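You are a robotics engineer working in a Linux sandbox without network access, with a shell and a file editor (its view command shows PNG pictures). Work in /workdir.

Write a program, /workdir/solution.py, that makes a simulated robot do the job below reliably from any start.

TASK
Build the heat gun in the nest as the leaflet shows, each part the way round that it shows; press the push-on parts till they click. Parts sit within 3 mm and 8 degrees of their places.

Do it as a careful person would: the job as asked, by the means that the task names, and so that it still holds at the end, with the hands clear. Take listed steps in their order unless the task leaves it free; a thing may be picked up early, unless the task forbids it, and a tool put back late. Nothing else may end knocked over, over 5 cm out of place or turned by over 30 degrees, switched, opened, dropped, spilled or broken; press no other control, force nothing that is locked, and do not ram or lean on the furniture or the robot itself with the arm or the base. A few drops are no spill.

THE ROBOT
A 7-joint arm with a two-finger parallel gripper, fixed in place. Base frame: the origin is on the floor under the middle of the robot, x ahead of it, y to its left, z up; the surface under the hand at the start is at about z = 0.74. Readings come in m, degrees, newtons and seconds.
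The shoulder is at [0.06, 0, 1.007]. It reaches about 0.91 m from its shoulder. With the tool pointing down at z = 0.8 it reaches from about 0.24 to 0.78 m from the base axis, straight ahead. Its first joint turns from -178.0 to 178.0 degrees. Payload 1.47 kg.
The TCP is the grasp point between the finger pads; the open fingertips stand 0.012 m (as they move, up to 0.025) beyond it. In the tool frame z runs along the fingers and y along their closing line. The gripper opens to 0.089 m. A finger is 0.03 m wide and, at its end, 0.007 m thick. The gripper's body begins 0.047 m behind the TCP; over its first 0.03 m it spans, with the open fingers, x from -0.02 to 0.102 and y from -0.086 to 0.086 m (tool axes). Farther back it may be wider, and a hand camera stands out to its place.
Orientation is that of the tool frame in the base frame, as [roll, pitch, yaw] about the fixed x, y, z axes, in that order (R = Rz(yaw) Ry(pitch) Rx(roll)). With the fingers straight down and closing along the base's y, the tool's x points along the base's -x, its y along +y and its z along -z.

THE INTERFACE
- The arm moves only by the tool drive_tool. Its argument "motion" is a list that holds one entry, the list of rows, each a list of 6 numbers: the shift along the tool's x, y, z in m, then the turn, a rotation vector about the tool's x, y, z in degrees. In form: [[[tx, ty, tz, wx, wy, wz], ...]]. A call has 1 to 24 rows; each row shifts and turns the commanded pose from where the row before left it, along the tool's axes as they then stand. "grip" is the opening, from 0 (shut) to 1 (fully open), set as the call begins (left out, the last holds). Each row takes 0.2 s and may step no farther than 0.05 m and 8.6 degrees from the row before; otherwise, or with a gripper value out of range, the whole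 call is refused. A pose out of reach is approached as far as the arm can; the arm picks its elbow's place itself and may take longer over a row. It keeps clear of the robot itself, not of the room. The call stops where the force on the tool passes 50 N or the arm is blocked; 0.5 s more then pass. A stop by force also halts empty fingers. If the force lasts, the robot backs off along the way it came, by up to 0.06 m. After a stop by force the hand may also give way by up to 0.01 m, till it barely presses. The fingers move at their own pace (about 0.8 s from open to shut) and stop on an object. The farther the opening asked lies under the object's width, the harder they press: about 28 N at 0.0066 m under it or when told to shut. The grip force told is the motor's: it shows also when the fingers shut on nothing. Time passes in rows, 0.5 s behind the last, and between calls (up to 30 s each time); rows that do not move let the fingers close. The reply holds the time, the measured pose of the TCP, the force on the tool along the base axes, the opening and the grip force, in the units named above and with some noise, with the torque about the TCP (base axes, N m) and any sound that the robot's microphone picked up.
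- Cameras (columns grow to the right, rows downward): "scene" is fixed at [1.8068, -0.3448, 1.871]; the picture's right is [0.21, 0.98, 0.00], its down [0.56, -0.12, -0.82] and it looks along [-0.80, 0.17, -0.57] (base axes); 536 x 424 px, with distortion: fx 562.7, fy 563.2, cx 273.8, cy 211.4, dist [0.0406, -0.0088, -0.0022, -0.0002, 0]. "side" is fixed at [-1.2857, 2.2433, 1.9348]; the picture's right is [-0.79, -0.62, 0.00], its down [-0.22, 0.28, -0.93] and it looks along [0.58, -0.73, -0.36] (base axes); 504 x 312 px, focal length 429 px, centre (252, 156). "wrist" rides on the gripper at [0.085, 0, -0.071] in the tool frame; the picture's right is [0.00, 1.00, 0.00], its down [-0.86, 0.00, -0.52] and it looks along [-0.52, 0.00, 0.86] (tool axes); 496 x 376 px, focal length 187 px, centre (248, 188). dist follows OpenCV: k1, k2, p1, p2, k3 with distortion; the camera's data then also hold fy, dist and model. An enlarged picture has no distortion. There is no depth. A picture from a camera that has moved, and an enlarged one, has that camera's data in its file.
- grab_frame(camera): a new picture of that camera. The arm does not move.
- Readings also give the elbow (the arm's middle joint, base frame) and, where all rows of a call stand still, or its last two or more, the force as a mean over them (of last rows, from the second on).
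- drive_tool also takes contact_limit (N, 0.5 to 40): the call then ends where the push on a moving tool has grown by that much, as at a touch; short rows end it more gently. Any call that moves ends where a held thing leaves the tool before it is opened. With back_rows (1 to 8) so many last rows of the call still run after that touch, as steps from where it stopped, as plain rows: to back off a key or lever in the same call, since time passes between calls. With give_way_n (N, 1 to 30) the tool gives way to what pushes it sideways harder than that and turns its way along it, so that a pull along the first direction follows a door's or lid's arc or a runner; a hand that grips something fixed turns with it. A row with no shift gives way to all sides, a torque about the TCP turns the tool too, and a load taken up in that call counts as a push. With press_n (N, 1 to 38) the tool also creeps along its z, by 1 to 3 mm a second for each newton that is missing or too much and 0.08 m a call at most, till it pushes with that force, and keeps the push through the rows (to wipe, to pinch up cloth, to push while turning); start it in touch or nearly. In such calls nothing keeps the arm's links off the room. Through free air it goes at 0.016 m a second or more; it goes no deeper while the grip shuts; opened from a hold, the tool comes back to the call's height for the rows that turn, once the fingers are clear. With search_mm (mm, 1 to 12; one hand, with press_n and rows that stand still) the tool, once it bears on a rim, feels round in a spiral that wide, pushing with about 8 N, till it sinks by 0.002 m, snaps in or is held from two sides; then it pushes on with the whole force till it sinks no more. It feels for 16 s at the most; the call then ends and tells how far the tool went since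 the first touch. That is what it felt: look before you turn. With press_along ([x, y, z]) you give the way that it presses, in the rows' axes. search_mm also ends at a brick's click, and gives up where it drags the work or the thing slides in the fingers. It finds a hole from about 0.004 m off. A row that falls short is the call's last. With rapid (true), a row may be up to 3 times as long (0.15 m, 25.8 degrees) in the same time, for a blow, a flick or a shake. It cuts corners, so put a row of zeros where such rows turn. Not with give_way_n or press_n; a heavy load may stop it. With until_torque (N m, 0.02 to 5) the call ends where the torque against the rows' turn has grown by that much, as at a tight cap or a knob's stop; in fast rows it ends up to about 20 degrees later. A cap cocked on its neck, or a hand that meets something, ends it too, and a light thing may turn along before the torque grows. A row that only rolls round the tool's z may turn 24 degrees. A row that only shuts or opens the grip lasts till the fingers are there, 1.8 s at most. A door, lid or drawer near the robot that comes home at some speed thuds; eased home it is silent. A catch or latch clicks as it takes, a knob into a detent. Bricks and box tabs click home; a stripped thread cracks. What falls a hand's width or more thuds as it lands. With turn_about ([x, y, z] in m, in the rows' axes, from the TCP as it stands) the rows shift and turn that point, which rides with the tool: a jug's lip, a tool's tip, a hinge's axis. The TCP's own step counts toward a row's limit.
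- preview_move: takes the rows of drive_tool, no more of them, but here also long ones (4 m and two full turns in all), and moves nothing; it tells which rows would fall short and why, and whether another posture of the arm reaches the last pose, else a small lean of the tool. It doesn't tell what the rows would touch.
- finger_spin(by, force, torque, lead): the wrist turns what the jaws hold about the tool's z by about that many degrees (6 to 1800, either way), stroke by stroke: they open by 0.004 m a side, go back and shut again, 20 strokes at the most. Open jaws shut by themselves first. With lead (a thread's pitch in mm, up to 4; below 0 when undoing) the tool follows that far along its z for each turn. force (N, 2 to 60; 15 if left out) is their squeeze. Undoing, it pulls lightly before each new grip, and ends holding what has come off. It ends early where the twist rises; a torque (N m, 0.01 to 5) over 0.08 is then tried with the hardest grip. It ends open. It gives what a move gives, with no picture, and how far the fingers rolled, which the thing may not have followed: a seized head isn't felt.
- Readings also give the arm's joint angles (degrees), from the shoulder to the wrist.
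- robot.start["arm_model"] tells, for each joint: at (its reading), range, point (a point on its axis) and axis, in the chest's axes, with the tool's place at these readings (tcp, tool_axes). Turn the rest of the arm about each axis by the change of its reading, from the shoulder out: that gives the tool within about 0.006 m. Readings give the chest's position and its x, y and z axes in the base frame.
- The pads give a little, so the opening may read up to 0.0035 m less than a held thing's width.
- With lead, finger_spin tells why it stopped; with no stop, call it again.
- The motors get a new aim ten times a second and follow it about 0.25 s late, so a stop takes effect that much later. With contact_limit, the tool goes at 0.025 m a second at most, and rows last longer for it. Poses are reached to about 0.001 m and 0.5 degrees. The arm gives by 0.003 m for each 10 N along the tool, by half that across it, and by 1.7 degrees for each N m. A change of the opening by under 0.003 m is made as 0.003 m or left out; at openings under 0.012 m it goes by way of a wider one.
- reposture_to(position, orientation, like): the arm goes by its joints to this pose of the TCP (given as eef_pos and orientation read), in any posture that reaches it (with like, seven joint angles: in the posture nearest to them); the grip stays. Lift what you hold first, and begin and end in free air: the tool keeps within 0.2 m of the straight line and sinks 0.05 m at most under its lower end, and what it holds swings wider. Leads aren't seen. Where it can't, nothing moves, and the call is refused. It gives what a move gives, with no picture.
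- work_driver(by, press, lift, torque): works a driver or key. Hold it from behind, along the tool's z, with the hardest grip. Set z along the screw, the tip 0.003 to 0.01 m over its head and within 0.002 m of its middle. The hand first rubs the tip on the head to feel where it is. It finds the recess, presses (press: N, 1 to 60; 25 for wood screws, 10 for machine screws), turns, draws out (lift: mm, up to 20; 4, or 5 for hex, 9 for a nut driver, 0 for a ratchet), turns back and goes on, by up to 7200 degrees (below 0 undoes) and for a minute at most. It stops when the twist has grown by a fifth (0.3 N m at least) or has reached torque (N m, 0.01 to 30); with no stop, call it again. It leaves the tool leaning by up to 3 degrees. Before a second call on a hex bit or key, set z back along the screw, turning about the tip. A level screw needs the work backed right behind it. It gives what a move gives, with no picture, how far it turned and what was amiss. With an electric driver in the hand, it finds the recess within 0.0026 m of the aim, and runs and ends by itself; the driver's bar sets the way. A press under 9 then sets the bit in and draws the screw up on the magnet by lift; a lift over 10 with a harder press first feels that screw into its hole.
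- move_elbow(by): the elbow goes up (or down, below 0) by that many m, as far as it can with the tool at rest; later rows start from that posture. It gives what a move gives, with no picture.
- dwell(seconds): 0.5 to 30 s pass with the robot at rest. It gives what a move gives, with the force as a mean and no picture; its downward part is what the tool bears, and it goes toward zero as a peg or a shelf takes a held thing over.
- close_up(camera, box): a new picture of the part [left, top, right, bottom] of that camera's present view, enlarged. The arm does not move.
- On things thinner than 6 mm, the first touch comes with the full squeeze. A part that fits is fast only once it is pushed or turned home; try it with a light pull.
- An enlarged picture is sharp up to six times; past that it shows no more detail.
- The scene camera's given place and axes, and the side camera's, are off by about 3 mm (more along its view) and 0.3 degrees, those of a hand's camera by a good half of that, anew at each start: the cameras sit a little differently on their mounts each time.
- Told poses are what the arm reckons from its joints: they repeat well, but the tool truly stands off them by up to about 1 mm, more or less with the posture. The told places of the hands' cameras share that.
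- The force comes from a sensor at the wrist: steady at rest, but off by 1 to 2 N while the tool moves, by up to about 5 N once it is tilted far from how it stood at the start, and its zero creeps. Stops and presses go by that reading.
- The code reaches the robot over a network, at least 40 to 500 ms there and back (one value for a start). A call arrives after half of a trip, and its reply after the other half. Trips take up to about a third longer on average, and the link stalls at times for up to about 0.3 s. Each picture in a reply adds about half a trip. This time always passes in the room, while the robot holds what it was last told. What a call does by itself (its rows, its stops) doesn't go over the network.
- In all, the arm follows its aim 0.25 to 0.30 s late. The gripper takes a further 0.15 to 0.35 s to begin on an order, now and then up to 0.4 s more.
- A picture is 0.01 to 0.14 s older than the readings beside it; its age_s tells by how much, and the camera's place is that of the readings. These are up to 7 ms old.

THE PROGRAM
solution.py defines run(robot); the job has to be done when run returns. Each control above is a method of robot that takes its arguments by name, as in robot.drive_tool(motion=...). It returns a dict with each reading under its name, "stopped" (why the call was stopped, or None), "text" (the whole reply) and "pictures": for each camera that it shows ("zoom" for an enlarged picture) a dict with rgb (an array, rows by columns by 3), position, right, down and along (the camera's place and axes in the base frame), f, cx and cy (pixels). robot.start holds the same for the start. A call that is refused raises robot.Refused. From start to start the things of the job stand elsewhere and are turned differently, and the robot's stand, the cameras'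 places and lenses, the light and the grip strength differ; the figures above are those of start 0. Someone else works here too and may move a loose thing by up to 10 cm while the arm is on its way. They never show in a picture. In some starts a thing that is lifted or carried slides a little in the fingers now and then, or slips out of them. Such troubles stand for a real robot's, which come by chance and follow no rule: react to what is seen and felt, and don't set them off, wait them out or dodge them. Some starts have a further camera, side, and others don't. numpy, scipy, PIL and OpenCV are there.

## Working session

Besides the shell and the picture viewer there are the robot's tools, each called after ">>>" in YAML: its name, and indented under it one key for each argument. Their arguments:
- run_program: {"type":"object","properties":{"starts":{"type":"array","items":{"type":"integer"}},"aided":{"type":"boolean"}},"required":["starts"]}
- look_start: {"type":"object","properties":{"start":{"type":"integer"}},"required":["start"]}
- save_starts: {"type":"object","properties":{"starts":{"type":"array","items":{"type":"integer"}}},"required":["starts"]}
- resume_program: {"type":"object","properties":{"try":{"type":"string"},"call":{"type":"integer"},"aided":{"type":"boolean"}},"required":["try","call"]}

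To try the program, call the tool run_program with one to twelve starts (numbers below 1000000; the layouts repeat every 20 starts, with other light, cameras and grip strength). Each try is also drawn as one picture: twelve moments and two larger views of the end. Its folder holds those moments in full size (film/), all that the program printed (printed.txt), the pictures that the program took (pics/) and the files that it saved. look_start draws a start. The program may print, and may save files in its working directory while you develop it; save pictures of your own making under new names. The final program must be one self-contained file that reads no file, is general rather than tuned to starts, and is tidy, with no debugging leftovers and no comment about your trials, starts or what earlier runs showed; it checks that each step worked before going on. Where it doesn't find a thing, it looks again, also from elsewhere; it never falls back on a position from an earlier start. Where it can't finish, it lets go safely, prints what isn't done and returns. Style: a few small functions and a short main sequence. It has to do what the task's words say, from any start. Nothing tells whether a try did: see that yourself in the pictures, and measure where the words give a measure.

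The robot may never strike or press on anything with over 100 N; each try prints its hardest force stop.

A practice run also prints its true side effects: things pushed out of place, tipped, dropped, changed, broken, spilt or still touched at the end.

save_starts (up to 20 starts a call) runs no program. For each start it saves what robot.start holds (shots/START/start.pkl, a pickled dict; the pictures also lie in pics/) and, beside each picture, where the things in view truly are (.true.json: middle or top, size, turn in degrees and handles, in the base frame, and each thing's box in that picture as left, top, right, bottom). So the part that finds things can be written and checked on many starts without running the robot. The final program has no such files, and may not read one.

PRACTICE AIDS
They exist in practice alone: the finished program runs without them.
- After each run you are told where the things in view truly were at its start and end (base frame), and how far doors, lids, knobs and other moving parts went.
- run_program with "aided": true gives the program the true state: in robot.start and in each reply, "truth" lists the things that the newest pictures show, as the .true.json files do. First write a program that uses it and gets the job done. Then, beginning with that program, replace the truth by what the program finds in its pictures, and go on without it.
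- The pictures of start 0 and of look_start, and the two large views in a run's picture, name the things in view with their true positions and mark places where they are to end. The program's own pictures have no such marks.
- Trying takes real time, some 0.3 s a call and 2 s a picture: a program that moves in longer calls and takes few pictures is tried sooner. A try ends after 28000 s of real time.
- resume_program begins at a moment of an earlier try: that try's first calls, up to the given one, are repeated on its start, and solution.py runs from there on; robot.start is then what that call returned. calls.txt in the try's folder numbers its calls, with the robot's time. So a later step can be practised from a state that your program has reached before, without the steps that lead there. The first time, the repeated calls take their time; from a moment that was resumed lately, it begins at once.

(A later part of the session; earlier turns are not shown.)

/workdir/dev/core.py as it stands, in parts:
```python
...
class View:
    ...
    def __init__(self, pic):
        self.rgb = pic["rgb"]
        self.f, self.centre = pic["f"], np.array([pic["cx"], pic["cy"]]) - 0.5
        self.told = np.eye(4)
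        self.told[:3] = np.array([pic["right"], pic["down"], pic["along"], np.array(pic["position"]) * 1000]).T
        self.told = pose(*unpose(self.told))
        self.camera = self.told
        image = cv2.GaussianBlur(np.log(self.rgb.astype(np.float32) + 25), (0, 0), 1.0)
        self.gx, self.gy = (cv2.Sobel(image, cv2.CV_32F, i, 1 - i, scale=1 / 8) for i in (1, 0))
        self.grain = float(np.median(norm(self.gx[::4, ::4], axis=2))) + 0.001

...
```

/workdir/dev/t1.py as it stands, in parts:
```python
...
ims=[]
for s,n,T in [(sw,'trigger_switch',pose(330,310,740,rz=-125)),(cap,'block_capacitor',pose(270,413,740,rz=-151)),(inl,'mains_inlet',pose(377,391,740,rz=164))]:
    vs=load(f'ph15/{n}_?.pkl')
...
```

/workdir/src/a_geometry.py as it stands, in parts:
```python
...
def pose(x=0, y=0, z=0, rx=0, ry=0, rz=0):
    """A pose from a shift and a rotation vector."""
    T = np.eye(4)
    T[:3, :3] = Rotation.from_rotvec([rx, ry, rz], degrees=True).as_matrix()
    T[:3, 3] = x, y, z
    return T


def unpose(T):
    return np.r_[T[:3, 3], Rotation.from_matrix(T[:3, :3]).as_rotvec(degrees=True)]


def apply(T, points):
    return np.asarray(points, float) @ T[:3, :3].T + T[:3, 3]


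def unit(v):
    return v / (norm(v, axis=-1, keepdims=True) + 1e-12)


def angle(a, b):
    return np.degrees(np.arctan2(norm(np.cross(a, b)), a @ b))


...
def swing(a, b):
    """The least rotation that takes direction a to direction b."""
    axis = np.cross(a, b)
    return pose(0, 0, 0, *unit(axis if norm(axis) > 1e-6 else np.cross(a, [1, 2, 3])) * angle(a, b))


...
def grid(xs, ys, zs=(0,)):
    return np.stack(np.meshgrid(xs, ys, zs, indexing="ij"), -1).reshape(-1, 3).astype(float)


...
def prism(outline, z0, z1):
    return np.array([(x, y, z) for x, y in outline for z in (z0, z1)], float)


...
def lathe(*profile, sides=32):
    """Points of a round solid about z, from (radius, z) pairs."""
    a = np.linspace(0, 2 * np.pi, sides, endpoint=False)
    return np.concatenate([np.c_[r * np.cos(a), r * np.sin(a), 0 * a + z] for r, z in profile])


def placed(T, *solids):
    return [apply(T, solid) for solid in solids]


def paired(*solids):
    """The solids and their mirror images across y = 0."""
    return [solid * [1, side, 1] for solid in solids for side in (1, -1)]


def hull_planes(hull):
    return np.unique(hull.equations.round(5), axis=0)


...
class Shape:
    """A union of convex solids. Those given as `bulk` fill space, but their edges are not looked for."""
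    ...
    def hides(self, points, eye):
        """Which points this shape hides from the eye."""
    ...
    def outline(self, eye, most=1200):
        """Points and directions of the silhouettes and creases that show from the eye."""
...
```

View /workdir/v/a.png

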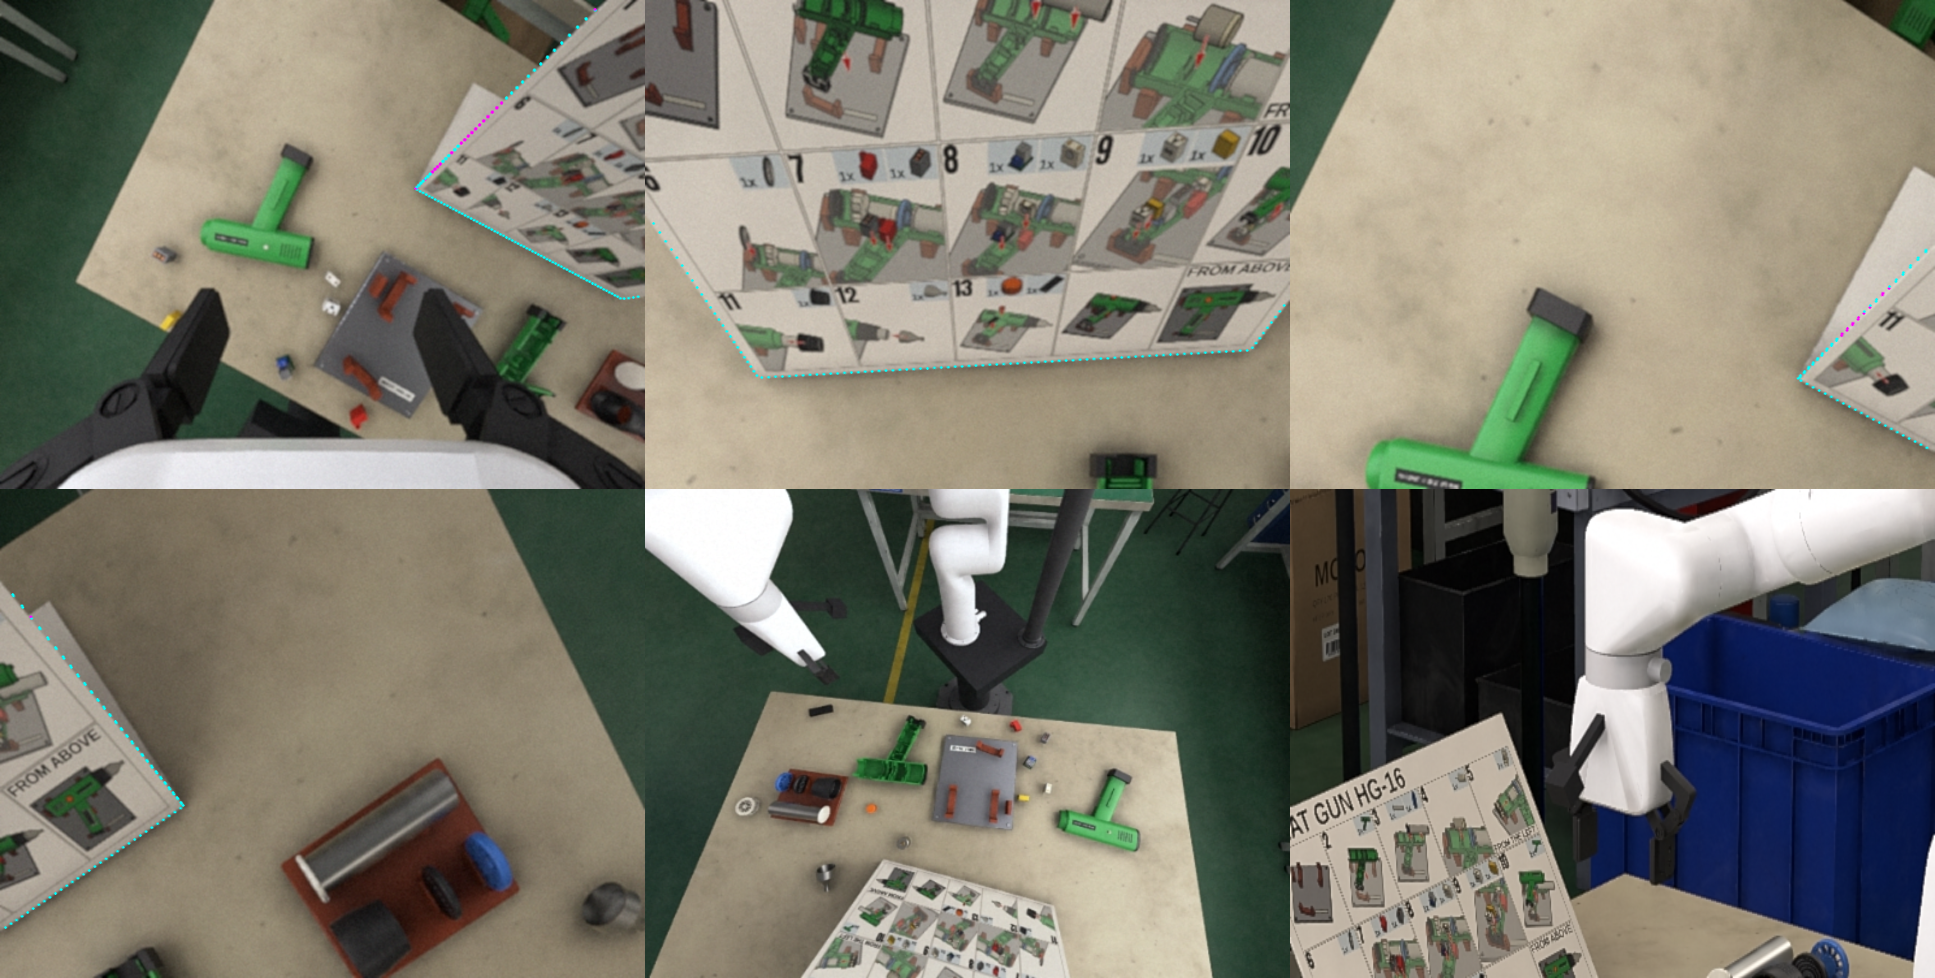

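```bash
cd /workdir/src && cat > b_models.py <<'E'


# ---------------------------------------------------------------- models
# The gun's frame: x runs along the barrel from its rear end, z = 0 is where the halves meet.

HANDLE = pose(96, rz=-15)
NEST_HEIGHT = 53
POCKETS = {"cutout": (0, -43.1, 24, 12), "switch": (-8, -69, 16, 26), "board": (0, -105.9, 26, 32),
           "capacitor": (0, -135.4, 26, 12), "inlet": (0, -157.3, 24, 17)}
TRIGGER_PIN = pose(9.46, -62)


def finger_tip(gap):
    """How far the fingertips stand beyond the TCP at an opening."""
    return np.sqrt(55 ** 2 - (gap / 2 - 9) ** 2) - 30.1


def finger_solids(gap):
    plate = [(x * side, z) for x, z in [(13, 0), (16, -3), (16, -40)] for side in (1, -1)]
    solids = [box(-15, 15, 0, 2, -38.5, -1.5), np.array([(x, y, z) for x, z in plate for y in (2, 6.95)]),
              box(-8, 8, 6, 13.9, -45, -11.7)]
    links = bar([(1, -48), (7, -38), (15, -38), (40, -62), (40, -75), (1, -75)], -17, 17)
    return paired(*placed(pose(0, gap / 2, finger_tip(gap)), *solids, links))


def finger_shape(gap):
    solids = finger_solids(gap)
    return Shape(*solids[:6], bulk=solids[6:] + [box(-20, 20, -55, 55, -150, -47)])


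def nest_shape():
    def cradle(half):
        post = bar([(half, -41), (half, -14), (half + 4, -7), (half + 12, -7), (half + 12, -41)], -9, 9)
        return *paired(post), box(-9, 9, -half, half, -41, -29)
    stop = bar([(0.5, -41), (0.5, -14), (4.5, -7), (12.5, -7), (12.5, -41)], -18, 18)
    return Shape(*placed(pose(29), *cradle(29.5)), *placed(pose(139), *cradle(29.5)), apply(pose(rz=90), stop),
                 *placed(HANDLE @ pose(y=-159, rz=-90), *cradle(25.5)), box(94, 164.4, -157, -143, -41, -40.9),
                 box(-22, 183.6, -189.7, 54.7, -NEST_HEIGHT, -41, 1.5), step=2.5)


def lower_shape():
    ribs = [(0, 3.1, 21), (10.2, 13.1, 21), (48.5, 51.4, 6), (55, 58.1, 14.3), (84, 87.1, 14.3), (90.65, 93.6, 9),
            (102.7, 111.7, 18.5), (116.8, 120, 17.8)]
    barrel = paired(box(0, 174, 26, 29, -8, 0), box(171, 189, 17.8, 24.3, -1, -0.05), box(138.5, 154.5, 24, 26, -1, 7, 0.7),
                    *[box(x0, x1, r + 1, 27, -4, -0.05) for x0, x1, r in ribs])
    handle = [box(-21, -18, -149, -33, -8, -0.05), box(18, 21, -149, -86.5, -8, -0.05), box(18, 21, -53.5, -24, -8, -0.05),
              box(-25, -18, -168.8, -148.9, -8, 0), box(18, 25, -168.8, -148.9, -8, 0),
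              apply(TRIGGER_PIN, lathe((2.35, -13), (2.35, 4), (1, 7), sides=16))]
    for x, y, width, length in POCKETS.values():
        for w, d, turn in (width, length, 0), (width, length, 180), (0.7 * length, width, 90), (0.7 * length, width, -90):
            handle += placed(pose(x, y, rz=turn), box(-w / 2, w / 2, d / 2 + 0.6, d / 2 + 2.6, -16.5, -3, 0.7))
    shell = paired(bar([(26, -8), (29, -8), (23, -23), (20, -20)], 0, 174), bar([(20, -20), (23, -23), (8, -29), (0, -29), (0, -26)], 0, 174))
    grip = [box(-20, 20, -150, -27, -21, -16.5), box(-25, 25, -168.8, -148.9, -29, -16.5), box(-21, -18, -168, -33, -17, -8),
            box(18, 21, -168, -24, -17, -12), box(16, 18, -129, -121, -8, 7), box(-18, -16, -129, -121, -8, 7)]
    return Shape(*barrel, *placed(HANDLE, *handle), bulk=shell + placed(HANDLE, *grip), step=2)


def upper_shape():
    def arch(half, height, radius):
        a = np.linspace(0, np.pi / 2, 6)
        side = np.r_[[(half, 0)], np.c_[half - radius + radius * np.cos(a), height - radius + radius * np.sin(a)]]
        return np.r_[side, side * [-1, 1]]
    vents = [box(19.2 + 6 * i, 21.8 + 6 * i, -11, 11, 28, 29.1) for i in range(6)]
    handle = placed(HANDLE @ pose(rz=-90), bar(arch(21, 21.5, 13), 20, 150), bar([(25, 0), (25, 22), (18, 29), (-18, 29), (-25, 22), (-25, 0)], 148.9, 168.8),
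                    box(64.85, 116.8, -3.06, 3.06, 15, 23.4))
    return Shape(bar(arch(29, 29, 21), 0.5, 7), bar(arch(29, 29, 21), 7, 173.6), bar(arch(24, 24, 23.9), 170, 188.5), *handle, *vents,
                 apply(pose(75.2), lathe((3.1, 28), (3.1, 36), (2.1, 37), sides=16)), box(106.2, 162, -6, 6, 28, 29.1), step=2)


def block(width, length, height, *marks):
    """A bevelled block with marks (x0, x1, y0, y1) on its top."""
    body = box(-width / 2, width / 2, -length / 2, length / 2, 0, height, 1)
    return body, *[box(*mark, height - 1, height + 0.1 + 0.02 * i) for i, mark in enumerate(marks)]


def disc(half, *radii):
    return Shape(lathe((24, -half), (25, 1 - half), (25, half - 1), (24, half)),
                 *[lathe((r, -half - 0.05 * i), (r, half + 0.05 * i)) for i, r in enumerate(radii, 1)])


def rings(z, *radii):
    """Circles that show on a flat face at height z."""
    return [lathe((r, z - 0.05 * i), (r, z + 0.05 * i), sides=32 if r > 8 else 16) for i, r in enumerate(radii, 1)]


class Thing:
    """Something on the table: its shape, its main colour, and its pose once it has been found."""

    def __init__(self, name, colour, shape, rests=None, turns=1):
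        self.name, self.colour, self.shape, self.turns = name, colour, shape, turns
        self.rests = rests or [pose(z=-shape.corners[:, 2].min())]
        self.pose = None

    @property
    def centre(self):
        return apply(self.pose, self.shape.centre)


ROUND = 24


class Part(Thing):
    """A part of the gun.

    seat: its place in the gun's frame. turns: how many turns about its z look alike (ROUND if all do).
    holds: where the fingers can pinch it. ups: its directions that can point up at rest, the usual one first.
    depth: how far it goes into or onto its seat. push: the way it is pushed on, if it is a push-on part.
    """

    def __init__(self, name, colour, shape, seat, holds, ups, depth, turns=1, push=None, two_faced=False):
        super().__init__(name, colour, shape, [resting(shape, up) for up in ups], turns)
        self.seat, self.holds, self.depth, self.push = seat, holds, depth, push
        self.alike = [pose(rz=360 * i / turns) @ pose(rx=flip) for i in range(turns) for flip in (0, 180)[:1 + two_faced]]


def resting(shape, up):
    """The pose in which a shape comes to rest on z = 0 when put down with this direction up."""
    planes = hull_planes(ConvexHull(shape.corners))
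    for _ in range(4):
        rate = planes[:, :3] @ -up
        plane = planes[np.argmax(rate / -(planes[:, :3] @ shape.centre + planes[:, 3]))]
        up = -unit(plane[:3])
    return pose(z=-plane[3]) @ swing(up, Z)


def hold(width, frame, across, up):
    """A pinch along the frame's y, on faces that span the given ranges of its x and z."""
    return width, frame, grid(np.linspace(*across, 9), (0,), np.linspace(*up, 9))


def block_holds(width, length, height):
    return [hold(width, pose(rz=90), (-length / 2, length / 2), (1, height - 1)),
            hold(length, pose(), (-width / 2, width / 2), (1, height - 1))]


def round_hold(radius, z0, z1):
    return hold(2 * radius, pose(), (0, 0), (z0, z1))


def face_hold(thickness, middle, radius):
    width, frame, patch = hold(thickness, pose(z=middle, rx=90), (-radius, radius), (-radius, radius))
    return width, frame, patch[norm(patch, axis=1) < radius + 0.01]


def gun_parts():
    """The parts, in the leaflet's order."""
    def in_pocket(name, colour, height, *solids, turns=2, ups=(Z, X, Y, -Z)):
        x, y, width, length = POCKETS[name]
        return Part(name, colour, Shape(*solids), HANDLE @ pose(x, y, -16.5), block_holds(width, length, height), ups, 14, turns)

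    every_way = Z, X, -X, Y, -Y, -Z
    terminals = [(-2.5, 2.5, y - 1.5, y + 1.5) for y in (-7, 0, 7)]
    fins = [box(4.1 * i - 0.85, 4.1 * i + 0.85, -3, 14, 2, 28.5) for i in range(-2, 3)]
    blade = [(4.6, 4.5), (7.9, 7.3), (15.9, 7.3), (21.15, -22.6), (12.5, -23.1), (4.6, -22.6)]
    housing_holds = lambda z0, z1: [hold(42, HANDLE @ pose(rz=90), (-90, -40), (z0, z1)), hold(58, pose(), (35, 60), (z0, z1))]
    return [
        Part("lower half", "green", lower_shape(), pose(), housing_holds(-8, 0), [Z], 22),
        Part("heater", "plain", Shape(lathe((20.7, 0), (21.5, 0.8), (21.5, 3.2), (20.7, 4)), lathe((17.45, 4), (17.45, 127.8))),
             pose(112.25, ry=90), [round_hold(17.45, 30, 110)], [X], 22, ROUND),
        Part("vane ring", "blue", disc(4, 20.4, 10.3), pose(98.15, ry=90), [face_hold(8, 0, 24), round_hold(25, -3, 3)],
             [X, Z], 25, ROUND, two_faced=True),
        Part("motor", "plain", Shape(lathe((13.9, 0), (13.9, 6)), lathe((13.9, 6), (13.9, 36.5), (12.7, 37.7)), lathe((4.5, 37), (4.5, 39.4), (3.9, 40)),
                                     lathe((1.57, 38), (1.57, 54), (0.9, 55), sides=16)),
             pose(90, ry=-90), [round_hold(13.9, 1, 36)], [Z, X], 14, ROUND),
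        Part("fan wheel", "plain", Shape(lathe((22.5, 0), (22.5, 1.5)), lathe((22.5, 14.5), (22.5, 16)), *rings(16, 16, 5, 1.9), *rings(0, 1.9), bulk=[lathe((20, 1), (20, 15))]),
             pose(47, ry=-90), [face_hold(16, 8, 22), round_hold(22.2, 0, 16)], [Z, X, -Z], 14, ROUND, push=X),
        Part("air grille", "dark", disc(3, 18.7), pose(6.65, ry=90), [face_hold(6, 0, 24), round_hold(25, -2, 2)],
             [X, Z], 25, ROUND, two_faced=True),
        Part("trigger", "red", Shape(prism(blade, 0, 23), lathe((5.75, 0), (5.75, 23)), *rings(23, 2.9), *rings(0, 2.9)), HANDLE @ TRIGGER_PIN @ pose(z=-11.5),
             [hold(30.2, pose(y=-7.8), (8, 16), (0, 23))], every_way, 19),
        in_pocket("switch", "plain", 28, *block(16, 26, 28, (-5.5, 5.5, -10, 10), *terminals)),
        Part("board", "blue", Shape(box(-13, 13, -16, 16, 0, 4, 0.5), box(-9, 9, -14.6, -5.5, 2, 19.4, 1), *fins), HANDLE @ pose(*POCKETS["board"][:2], -16.5),
             [hold(18.1, pose(rz=90), (-3, 14), (4, 28.5))], (Z, X, -X, Y, -Y, -Z), 14),
        in_pocket("cutout", "plain", 28, *block(24, 12, 28, (5, 9, -2.5, 2.5), (-9, -5, -2.5, 2.5))),
        in_pocket("inlet", "plain", 30, *block(24, 17, 30, (4, 8, 2.5, 7.5), (-8, -4, 2.5, 7.5)), prism([(-5, 0), (5, 0), (0, -7)], 29, 30.1), turns=1, ups=every_way),
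        in_pocket("capacitor", "yellow", 28, *block(26, 12, 28)),
        Part("upper half", "green", upper_shape(), pose(), housing_holds(0, 8), [Z], 14, push=-Z),
        Part("heat shield", "dark", Shape(lathe((28.7, 0), (28.7, 17.5), (24.5, 44)), *rings(0, 26.2), *rings(44, 18.35)),
             pose(174, ry=90), [round_hold(28.5, 0, 17.5)], [X, Z, -Z], 67, ROUND, push=-X),
        Part("nozzle", "plain", Shape(lathe((19.8, 0), (19.8, 18), (6, 39.5)), lathe((6, 39.5), (5.7, 54)), *rings(0, 18.7)),
             pose(222, ry=90), [round_hold(19.8, 0, 18)], [X - 0.4 * Z, X + 0.4 * Z, Z], 19, ROUND, push=-X),
        Part("knob", "red", Shape(lathe((11.05, 0), (11.05, 12.7), (9.7, 14))), pose(75.2, z=29.5), [round_hold(11, 0, 13)],
             [Z, X, -Z], 8, ROUND, push=-Z),
        Part("grip pad", "dark", Shape(box(-11.5, 11.5, -32, 32, 0, 10.5, 1.5)), HANDLE @ pose(y=-90.8, z=21),
             [hold(23, pose(rz=90), (-16, 16), (0, 9))], [Z, X, -Z], 3, 2, push=-Z),
    ]


RACK_PLACES = {"heater": pose(-65.7, 39.6, 31.8, ry=90), "vane ring": pose(59.2, -26.2, 34, ry=90),
               "air grille": pose(15.4, -26.2, 34, ry=90), "heat shield": pose(-73.7, -26.5, 37.9, ry=90)}


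def fixtures():
    """The leaflet on its stand, the nest and the rack."""
    sheet = apply(pose(ry=30.5), box(0, 2, -213.3, 213.3, 0, 330))
    stand = np.r_[apply(pose(3), sheet), grid((210,), (-213, 213))]
    cradles = [box(x - 8, x + 8, -50, -2, 0, 20) for x in (15.4, 59.2)] + [box(-72, -30, -50, -2, 0, 24), box(-50, 45, 20, 60, 0, 24)]
    return (Thing("leaflet", "plain", Shape(sheet, bulk=[stand], step=6), [pose()]), Thing("nest", "red", nest_shape()),
            Thing("rack", "red", Shape(box(-80.4, 80.4, -64.7, 64.7, 0, 5.5, 1), bulk=cradles, step=2.5)))
E
cat > c_vision.py <<'E'


# ---------------------------------------------------------------- vision

FLAT = (5, 5, 0, 0, 0, 5)
FREE = (5, 5, 5, 5, 5, 5)


def chroma(rgb):
    level = np.log(cv2.GaussianBlur(rgb.astype(np.float32), (0, 0), 1) + 4)
    return level[..., ::2] - level[..., 1:2]


def sample(image, uv, mode=cv2.INTER_LINEAR):
    """The image's values at a 2-D array of pixel positions."""
    return cv2.remap(image, uv.astype(np.float32), None, mode)


class View:
    """A wrist picture with its camera's pose, the fingers that show in it and its edges."""

    def __init__(self, picture, mount, wood, fingers):
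        self.rgb, self.wood, self.fingers = picture["rgb"], wood, fingers
        self.f, self.centre = picture["f"], np.array([picture["cx"], picture["cy"]]) - 0.5
        told = np.eye(4)
        told[:3] = np.array([picture["right"], picture["down"], picture["along"], np.multiply(picture["position"], 1000)]).T
        self.camera = pose(*unpose(told)) @ mount
        image = cv2.GaussianBlur(self.rgb.astype(np.float32), (0, 0), 1.0)
        self.gx, self.gy = (cv2.Sobel(image, cv2.CV_32F, i, 1 - i, scale=1 / 8) for i in (1, 0))
        self.level = cv2.GaussianBlur(image, (0, 0), 2.0) + 25
        self.grain = float(np.median(norm((self.gx / self.level)[::4, ::4], axis=2))) + 0.001

    @property
    def eye(self):
        return self.camera[:3, 3]

    def project(self, points):
        q = apply(inv(self.camera), points)
        return self.f * q[..., :2] / np.maximum(q[..., 2:], 1) + self.centre

    def inside(self, uv, margin=3):
        return ((uv > margin) & (uv < np.array(self.rgb.shape[1::-1]) - margin)).all(-1)

    def tint(self, colour):
        """The pixels of a colour; "table" for the table's own, "plain" for other greys and whites."""
        off = chroma(self.rgb) - self.wood
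        red, blue = off[..., 0] + 0.05, off[..., 1] - 0.13
        table = norm(off, axis=2) < 0.05
        plain = ~table & (np.abs(red) < 0.2) & (np.abs(blue + 0.05) < 0.3)
        dark = self.level[..., 1] - 25 < 0.55 * np.percentile(self.rgb[..., 1], 90)
        return {"table": table & ~dark, "plain": plain, "dark": ~table & dark & (np.abs(red) < 0.35), "green": (red < -0.35) & (blue < -0.2),
                "blue": blue > 0.25, "red": red > 0.45, "yellow": (blue < -0.6) & (red > -0.05) & (red < 0.45)}[colour].astype(np.float32)

    def seen(self, shape, T, others=(), most=1200):
        """The shape's edge points that show in this picture, and their edges' normals there."""
        p, t = shape.outline(apply(inv(T), self.eye), most)
        p, t = apply(T, p), t @ T[:3, :3].T
        keep = self.inside(self.project(p))
        for other, U in [*others, self.fingers]:
            if other is not shape and keep.any():
                keep[keep] = ~other.hides(apply(inv(U), p[keep]), apply(inv(U), self.eye))
        p, t = p[keep], t[keep]
        return p, unit(self.project(p + 0.1 * t) - self.project(p))[:, ::-1] * [1, -1]

    def edge_offsets(self, uv, normal, sigma):
        """How far along each normal the picture's nearest edge lies (pixels), and how sure that is."""
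        steps = np.arange(-int(2.5 * sigma) - 2, int(2.5 * sigma) + 3.0)
        line = uv[:, None] + steps[:, None] * normal[:, None]
        level = np.maximum(sample(self.level, uv[:, None]), 25)
        gx, gy = sample(self.gx, line) / level, sample(self.gy, line) / level
        nx, ny = normal[:, 0, None, None], normal[:, 1, None, None]
        g = np.maximum(norm(gx * nx + gy * ny, axis=2) - norm(gx * ny - gy * nx, axis=2), 0)
        left, mid, right = g[:, :-2], g[:, 1:-1], g[:, 2:]
        peak = (mid > left) & (mid >= right)
        at = steps[1:-1] + peak * 0.5 * (right - left) / np.maximum(2 * mid - left - right, 1e-9)
        w = peak * mid ** 2 / (mid ** 2 + (4 * self.grain) ** 2) * np.sqrt(mid / (mid + 0.03)) * np.exp(-0.5 * (at / sigma) ** 2)
        total = w.sum(1)
        return (w * at).sum(1) / (total + 1e-9), total / (total + 0.15)

    def edge_maps(self, spread):
        """For eight directions of the normal, how near a good edge each pixel is."""
        maps, size = [], 2 * int(spread) + 1
        gx, gy = self.gx / self.level, self.gy / self.level
        for a in np.arange(8) * np.pi / 8:
            g = np.maximum(norm(gx * np.cos(a) + gy * np.sin(a), axis=2) - 2 * norm(gx * np.sin(a) - gy * np.cos(a), axis=2), 0)
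            g = (g ** 2 / (g ** 2 + (4 * self.grain) ** 2 + 0.015 ** 2)).astype(np.float32)
            maps.append(cv2.blur(cv2.dilate(g, np.ones((size, size))), (size, size)))
        return np.array(maps)


def edge_equations(view, shape, T, reach, others, *frames):
    """Normal equations for small motions of the shape in the given frames, and how well each edge point is matched."""
    p, normal = view.seen(shape, T, others)
    if len(p) < 3:
        return 0, 0, np.zeros(len(p))
    q = apply(inv(view.camera), p)
    offset, weight = view.edge_offsets(view.project(p), normal, np.clip(reach * view.f / np.median(q[:, 2]), 0.8, 30))
    push = np.c_[normal, -(normal * q[:, :2]).sum(1) / q[:, 2]] @ view.camera[:3, :3].T
    J = np.hstack([np.c_[push @ F[:3, :3], np.radians(np.cross(p - F[:3, 3], push)) @ F[:3, :3]] for F in frames])
    weighted = J.T * weight / (0.3 + reach) ** 2
    return weighted @ J, weighted @ (offset * q[:, 2] / view.f), weight


def reaches(first):
    """Shrinking distances within which an edge is looked for."""
    return [*np.geomspace(first, 0.15, 4 + int(2.5 * np.log(first / 0.15))), 0.15]


def fit(shape, T, views, slack=FLAT, reach=2, others=(), axes=np.eye(4)):
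    """Moves the shape onto the edges in the views, by about `slack` along and about the axes. Gives the pose and a score."""
    stiffness, moved = (np.array(slack) + 1e-4) ** -2, np.zeros(6)
    for reach in reaches(reach):
        frame = pose(*apply(T, shape.centre), *unpose(axes)[3:])
        H, b, weights = zip(*[edge_equations(view, shape, T, reach, others, frame) for view in views])
        step = np.linalg.solve(sum(H) + np.diag(stiffness), sum(b) - stiffness * moved)
        T, moved = frame @ pose(*step) @ inv(frame) @ T, moved + step
    weights = np.concatenate(weights)
    return T, weights.sum() / (len(weights) + 5)


def calibrate(shape, T, views, finger_views):
    """Finds how the camera truly sits on the hand, from views of one fixed thing and of the fingers."""
    stiffness, moved, mount = np.array([5, 5, 10, .05, .05, 5, 2, 2, 2, .2, .2, .2]) ** -2, np.zeros(12), pose()
    for reach in reaches(3) + [0.15] * 2:
        H, b = np.diag(stiffness), -stiffness * moved
        for view in views:
            dH, db, _ = edge_equations(view, shape, T, reach, (), T, view.camera)
            H, b = H + dH, b + db
        for view in finger_views:
            dH, db, _ = edge_equations(view, *view.fingers, reach, (), view.camera)
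            H[6:, 6:], b[6:] = H[6:, 6:] + dH, b[6:] + db
        step = np.linalg.solve(H, b)
        T, mount, moved = T @ pose(*step[:6]), mount @ pose(*-step[6:]), moved + step
        for view in views + finger_views:
            view.camera = view.camera @ pose(*-step[6:])
    return T, mount


def lying_poses(thing, rests, spot):
    """The thing on a surface point, in each of these rests and turned every way that looks different."""
    for rest in rests:
        upright = abs(rest[2, 2]) > 0.99
        rest = pose(*-apply(rest, thing.shape.centre)[:2]) @ rest
        for yaw in np.arange(0, 360 / thing.turns if upright else 360, 15 if upright and thing.turns == ROUND else 7.5):
            yield pose(*spot, rz=yaw) @ rest


def search(thing, view, poses, radius, others=()):
    """The best fit of a thing in a view, from any of these poses shifted by up to `radius`. Gives the pose and a score."""
    shape, pitch = thing.shape, max(1.5, thing.shape.radius / 16, radius / 35)
    steps = np.arange(-radius, radius + pitch, pitch)
    shifts = grid(steps, steps)
    shifts = shifts[norm(shifts, axis=1) <= radius]
    maps = view.edge_maps(0.5 * pitch * view.f / norm(view.eye - poses[0][:3, 3]))
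    tint, ranked = view.tint(thing.colour), []
    inner = np.concatenate([0.6 * s.mean(0) + 0.4 * s[::len(s) // 4] for s in shape.solids])
    inner = inner[::len(inner) // 30 + 1]
    for T in poses:
        p, normal = view.seen(shape, T, most=250)
        p, bins = p[::len(p) // 70 + 1], np.round(np.arctan2(normal[:, 1], normal[:, 0]) * 8 / np.pi).astype(int)[::len(p) // 70 + 1] % 8
        edges = sum(sample(maps[k], view.project(p[bins == k, None] + shifts), cv2.INTER_NEAREST).sum(0) for k in set(bins))
        colour = sample(tint, view.project(apply(T, inner)[:, None] + shifts), cv2.INTER_NEAREST).mean(0)
        merit = edges / (len(p) + 5) * np.minimum(1, 0.3 + 2.5 * colour)
        ranked.append((merit.max(), pose(*shifts[merit.argmax()]) @ T, colour[merit.argmax()]))
    ranked.sort(key=lambda entry: -entry[0])
    fits = [fit(shape, T, [view], FLAT, pitch, others) for _, T, colour in ranked[:6] if colour > 0.08]
    return max(fits, key=lambda found: found[1], default=(None, 0))
E
cat > ../dev/mk.py <<'E'
"""concatenate src/*.py -> dev/gun.py"""
import glob
open('/workdir/dev/gun.py','w').write(''.join(open(f).read() for f in sorted(glob.glob('/workdir/src/*.py'))))
E
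cat > ../dev/gv.py <<'E'
import mk
from gun import *
import pickle,glob,time,tr
np.set_printoptions(precision=2,suppress=True,linewidth=170)
M15=pose(-.1,.22,2.43,.14,-.05,.04)
FS=finger_shape(88.8)
def load(pat,mount=np.eye(4),wood=(0.1,-0.2)):
    vs=[]
    for f in sorted(glob.glob('/workdir/'+pat)):
        p=pickle.load(open(f,'rb')); T=p['tool'].copy()
        if abs(T[2,3])<10: T[:3,3]*=1000
        v=View(p,p.get('mount',mount),np.array(p.get('wood',wood)),(finger_shape(p['gap']) if 'gap' in p else FS,T)); v.name=f; v.tool=T; vs.append(v)
    return vs
def draw(v,items,sc=1,others=(),gamma=1):
    im=cv2.resize(np.ascontiguousarray(v.rgb[...,::-1]),None,fx=sc,fy=sc,interpolation=cv2.INTER_CUBIC)
    if gamma!=1: im=(255*(im/255.)**gamma).astype('uint8')
    for s,T in items:
        if T is None: continue
        p,n=v.seen(s,T,others)
        if len(p)<3: continue
        o,w=v.edge_offsets(v.project(p),n,max(.8,.15*v.f/norm(v.eye-p.mean(0))))
        for u,ww in zip(v.project(p),w):
            cv2.circle(im,tuple((((u+.5)*sc-.5)*16).astype(int)),12,(255,255,0) if ww>.4 else (255,0,255),-1,cv2.LINE_AA,4)
    return im
def sheet(ims,n,out='/workdir/v/a.png'):
    ims=list(ims); ims+=[ims[0]*0]*(-len(ims)%n)
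    cv2.imwrite(out,np.vstack([np.hstack(ims[i:i+n]) for i in range(0,len(ims),n)]))
NAMES={'lower half':'lower housing half','heater':'heater cartridge','motor':'fan motor','switch':'trigger switch','board':'speed board','cutout':'ceramic cutout','inlet':'mains inlet','capacitor':'block capacitor','upper half':'upper housing half','nozzle':'spot nozzle','knob':'heat knob'}
WOOD={0:(.07,-.16),2:(.075,-.11),5:(.12,-.2),13:(.11,-.2),19:(.135,-.28),6:(.093,-.2)}
E
cd ../dev; cat > t10.py <<'E'
from gv import *
t=time.time(); parts=gun_parts(); fixtures(); print(time.time()-t)
for p in parts: print(p.name,[ (round(angle(r[2,:3],Z)),round(r[2,3],1)) for r in p.rests],end='; ')
loose=[p for p in parts if p.name not in RACK_PLACES and 'half' not in p.name]
print()
for s in WOOD:
  for p in loose:
    n=NAMES.get(p.name,p.name); v=load(f'sv/{s}/z_{n.replace(" ","_")}.pkl',wood=WOOD[s])
    if not v: continue
    v=v[0]; c=np.array(tr.T[n][s]['centre'])*1000; t=time.time(); out=[]
    for q in loose:
        T,sc=search(q,v,list(lying_poses(q,q.rests[:1],[c[0]+5,c[1]-6,740])),20)
        out.append((sc,q.name))
        if q is p: mine=(sc,norm(apply(T,q.shape.centre)[:2]-c[:2]) if sc else -1)
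    o=max(o for o in out if o[1]!=p.name)
    print(f'{p.name[:6]} {mine[0]:.2f} d{mine[1]:.0f} ({o[1][:4]} {o[0]:.2f})',end=' | ')
  print(round(time.time()-t,1))
E
python t10.py
```

```text
0.532325267791748
lower half [(0, np.float64(29.0))]; heater [(92, np.float64(21.5))]; vane ring [(90, np.float64(24.9)), (0, np.float64(4.1))]; motor [(0, np.float64(0.0)), (90, np.float64(13.8))]; fan wheel [(0, np.float64(0.0)), (90, np.float64(22.4)), (180, np.float64(16.2))]; air grille [(90, np.float64(24.9)), (0, np.float64(3.0))]; trigger [(0, np.float64(0.1)), (90, np.float64(5.7)), (90, np.float64(16.9)), (90, np.float64(22.3)), (90, np.float64(7.3)), (180, np.float64(23.1))]; switch [(0, np.float64(0.0)), (90, np.float64(8.0)), (90, np.float64(13.0)), (180, np.float64(28.1))]; board [(0, np.float64(0.0)), (99, np.float64(13.4)), (99, np.float64(13.4)), (95, np.float64(16.3)), (95, np.float64(16.2)), (180, np.float64(28.5))]; cutout [(0, np.float64(0.0)), (90, np.float64(12.0)), (90, np.float64(6.0)), (180, np.float64(28.1))]; inlet [(0, np.float64(0.0)), (90, np.float64(12.0)), (90, np.float64(12.0)), (90, np.float64(8.5)), (90, np.float64(8.5)), (180, np.float64(30.1))]; capacitor [(0, np.float64(0.0)), (90, np.float64(13.0)), (90, np.float64(6.0)), (180, np.float64(28.0))]; upper half [(0, np.float64(0.0))]; heat shield [(99, np.float64(30.9)), (0, np.float64(0.0)), (180, np.float64(44.0))]; nozzle [(111, np.float64(24.9)), (111, np.float64(24.9)), (0, np.float64(0.0))]; knob [(0, np.float64(0.0)), (90, np.float64(11.0)), (180, np.float64(14.0))]; grip pad [(0, np.float64(0.0)), (90, np.float64(11.5)), (180, np.float64(10.5))]; 
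motor 0.67 d2 (inle 0.34) | fan wh 0.74 d2 (inle 0.33) | trigge 0.75 d4 (swit 0.29) | switch 0.56 d2 (cuto 0.44) | board 0.51 d2 (cuto 0.38) | cutout 0.58 d1 (capa 0.44) | inlet 0.67 d2 (cuto 0.45) | capaci 0.59 d2 (cuto 0.32) | nozzle 0.51 d7 (cuto 0.29) | grip p 0.56 d1 (cuto 0.41) | 2.8
motor 0.67 d2 (cuto 0.33) | fan wh 0.75 d3 (cuto 0.39) | trigge 0.71 d3 (cuto 0.32) | switch 0.75 d3 (inle 0.54) | board 0.72 d0 (cuto 0.48) | cutout 0.73 d2 (capa 0.62) | inlet 0.68 d3 (capa 0.38) | capaci 0.63 d0 (inle 0.32) | nozzle 0.61 d5 (inle 0.34) | grip p 0.57 d3 (cuto 0.43) | 2.3
motor 0.63 d7 (capa 0.34) | fan wh 0.67 d7 (cuto 0.36) | trigge 0.68 d5 (knob 0.25) | switch 0.71 d3 (cuto 0.47) | board 0.63 d6 (cuto 0.49) | cutout 0.72 d2 (capa 0.58) | inlet 0.75 d4 (cuto 0.52) | capaci 0.57 d5 (cuto 0.37) | nozzle 0.52 d3 (cuto 0.29) | grip p 0.62 d4 (cuto 0.41) | 2.5
motor 0.56 d0 (inle 0.31) | fan wh 0.71 d2 (moto 0.31) | trigge 0.62 d4 (cuto 0.34) | switch 0.60 d2 (cuto 0.47) | board 0.50 d1 (cuto 0.45) | cutout 0.67 d2 (capa 0.51) | inlet 0.58 d2 (cuto 0.33) | capaci 0.56 d1 (cuto 0.33) | nozzle 0.53 d6 (fan  0.24) | grip p 0.61 d2 (cuto 0.44) | 2.8
motor 0.62 d3 (cuto 0.31) | fan wh 0.70 d1 (cuto 0.31) | trigge 0.70 d1 (inle 0.28) | switch 0.63 d1 (cuto 0.44) | board 0.59 d2 (cuto 0.45) | cutout 0.57 d3 (capa 0.48) | inlet 0.60 d1 (cuto 0.38) | capaci 0.65 d1 (swit 0.36) | nozzle 0.53 d5 (cuto 0.28) | grip p 0.65 d2 (inle 0.40) | 2.4
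motor 0.71 d1 (inle 0.33) | fan wh 0.73 d2 (cuto 0.32) | trigge 0.74 d0 (cuto 0.33) | switch 0.65 d1 (inle 0.43) | board 0.48 d3 (cuto 0.51) | cutout 0.69 d1 (capa 0.51) | inlet 0.64 d1 (cuto 0.42) | capaci 0.71 d1 (inle 0.31) | nozzle 0.58 d5 (inle 0.34) | grip p 0.58 d2 (inle 0.39) | 2.6
```

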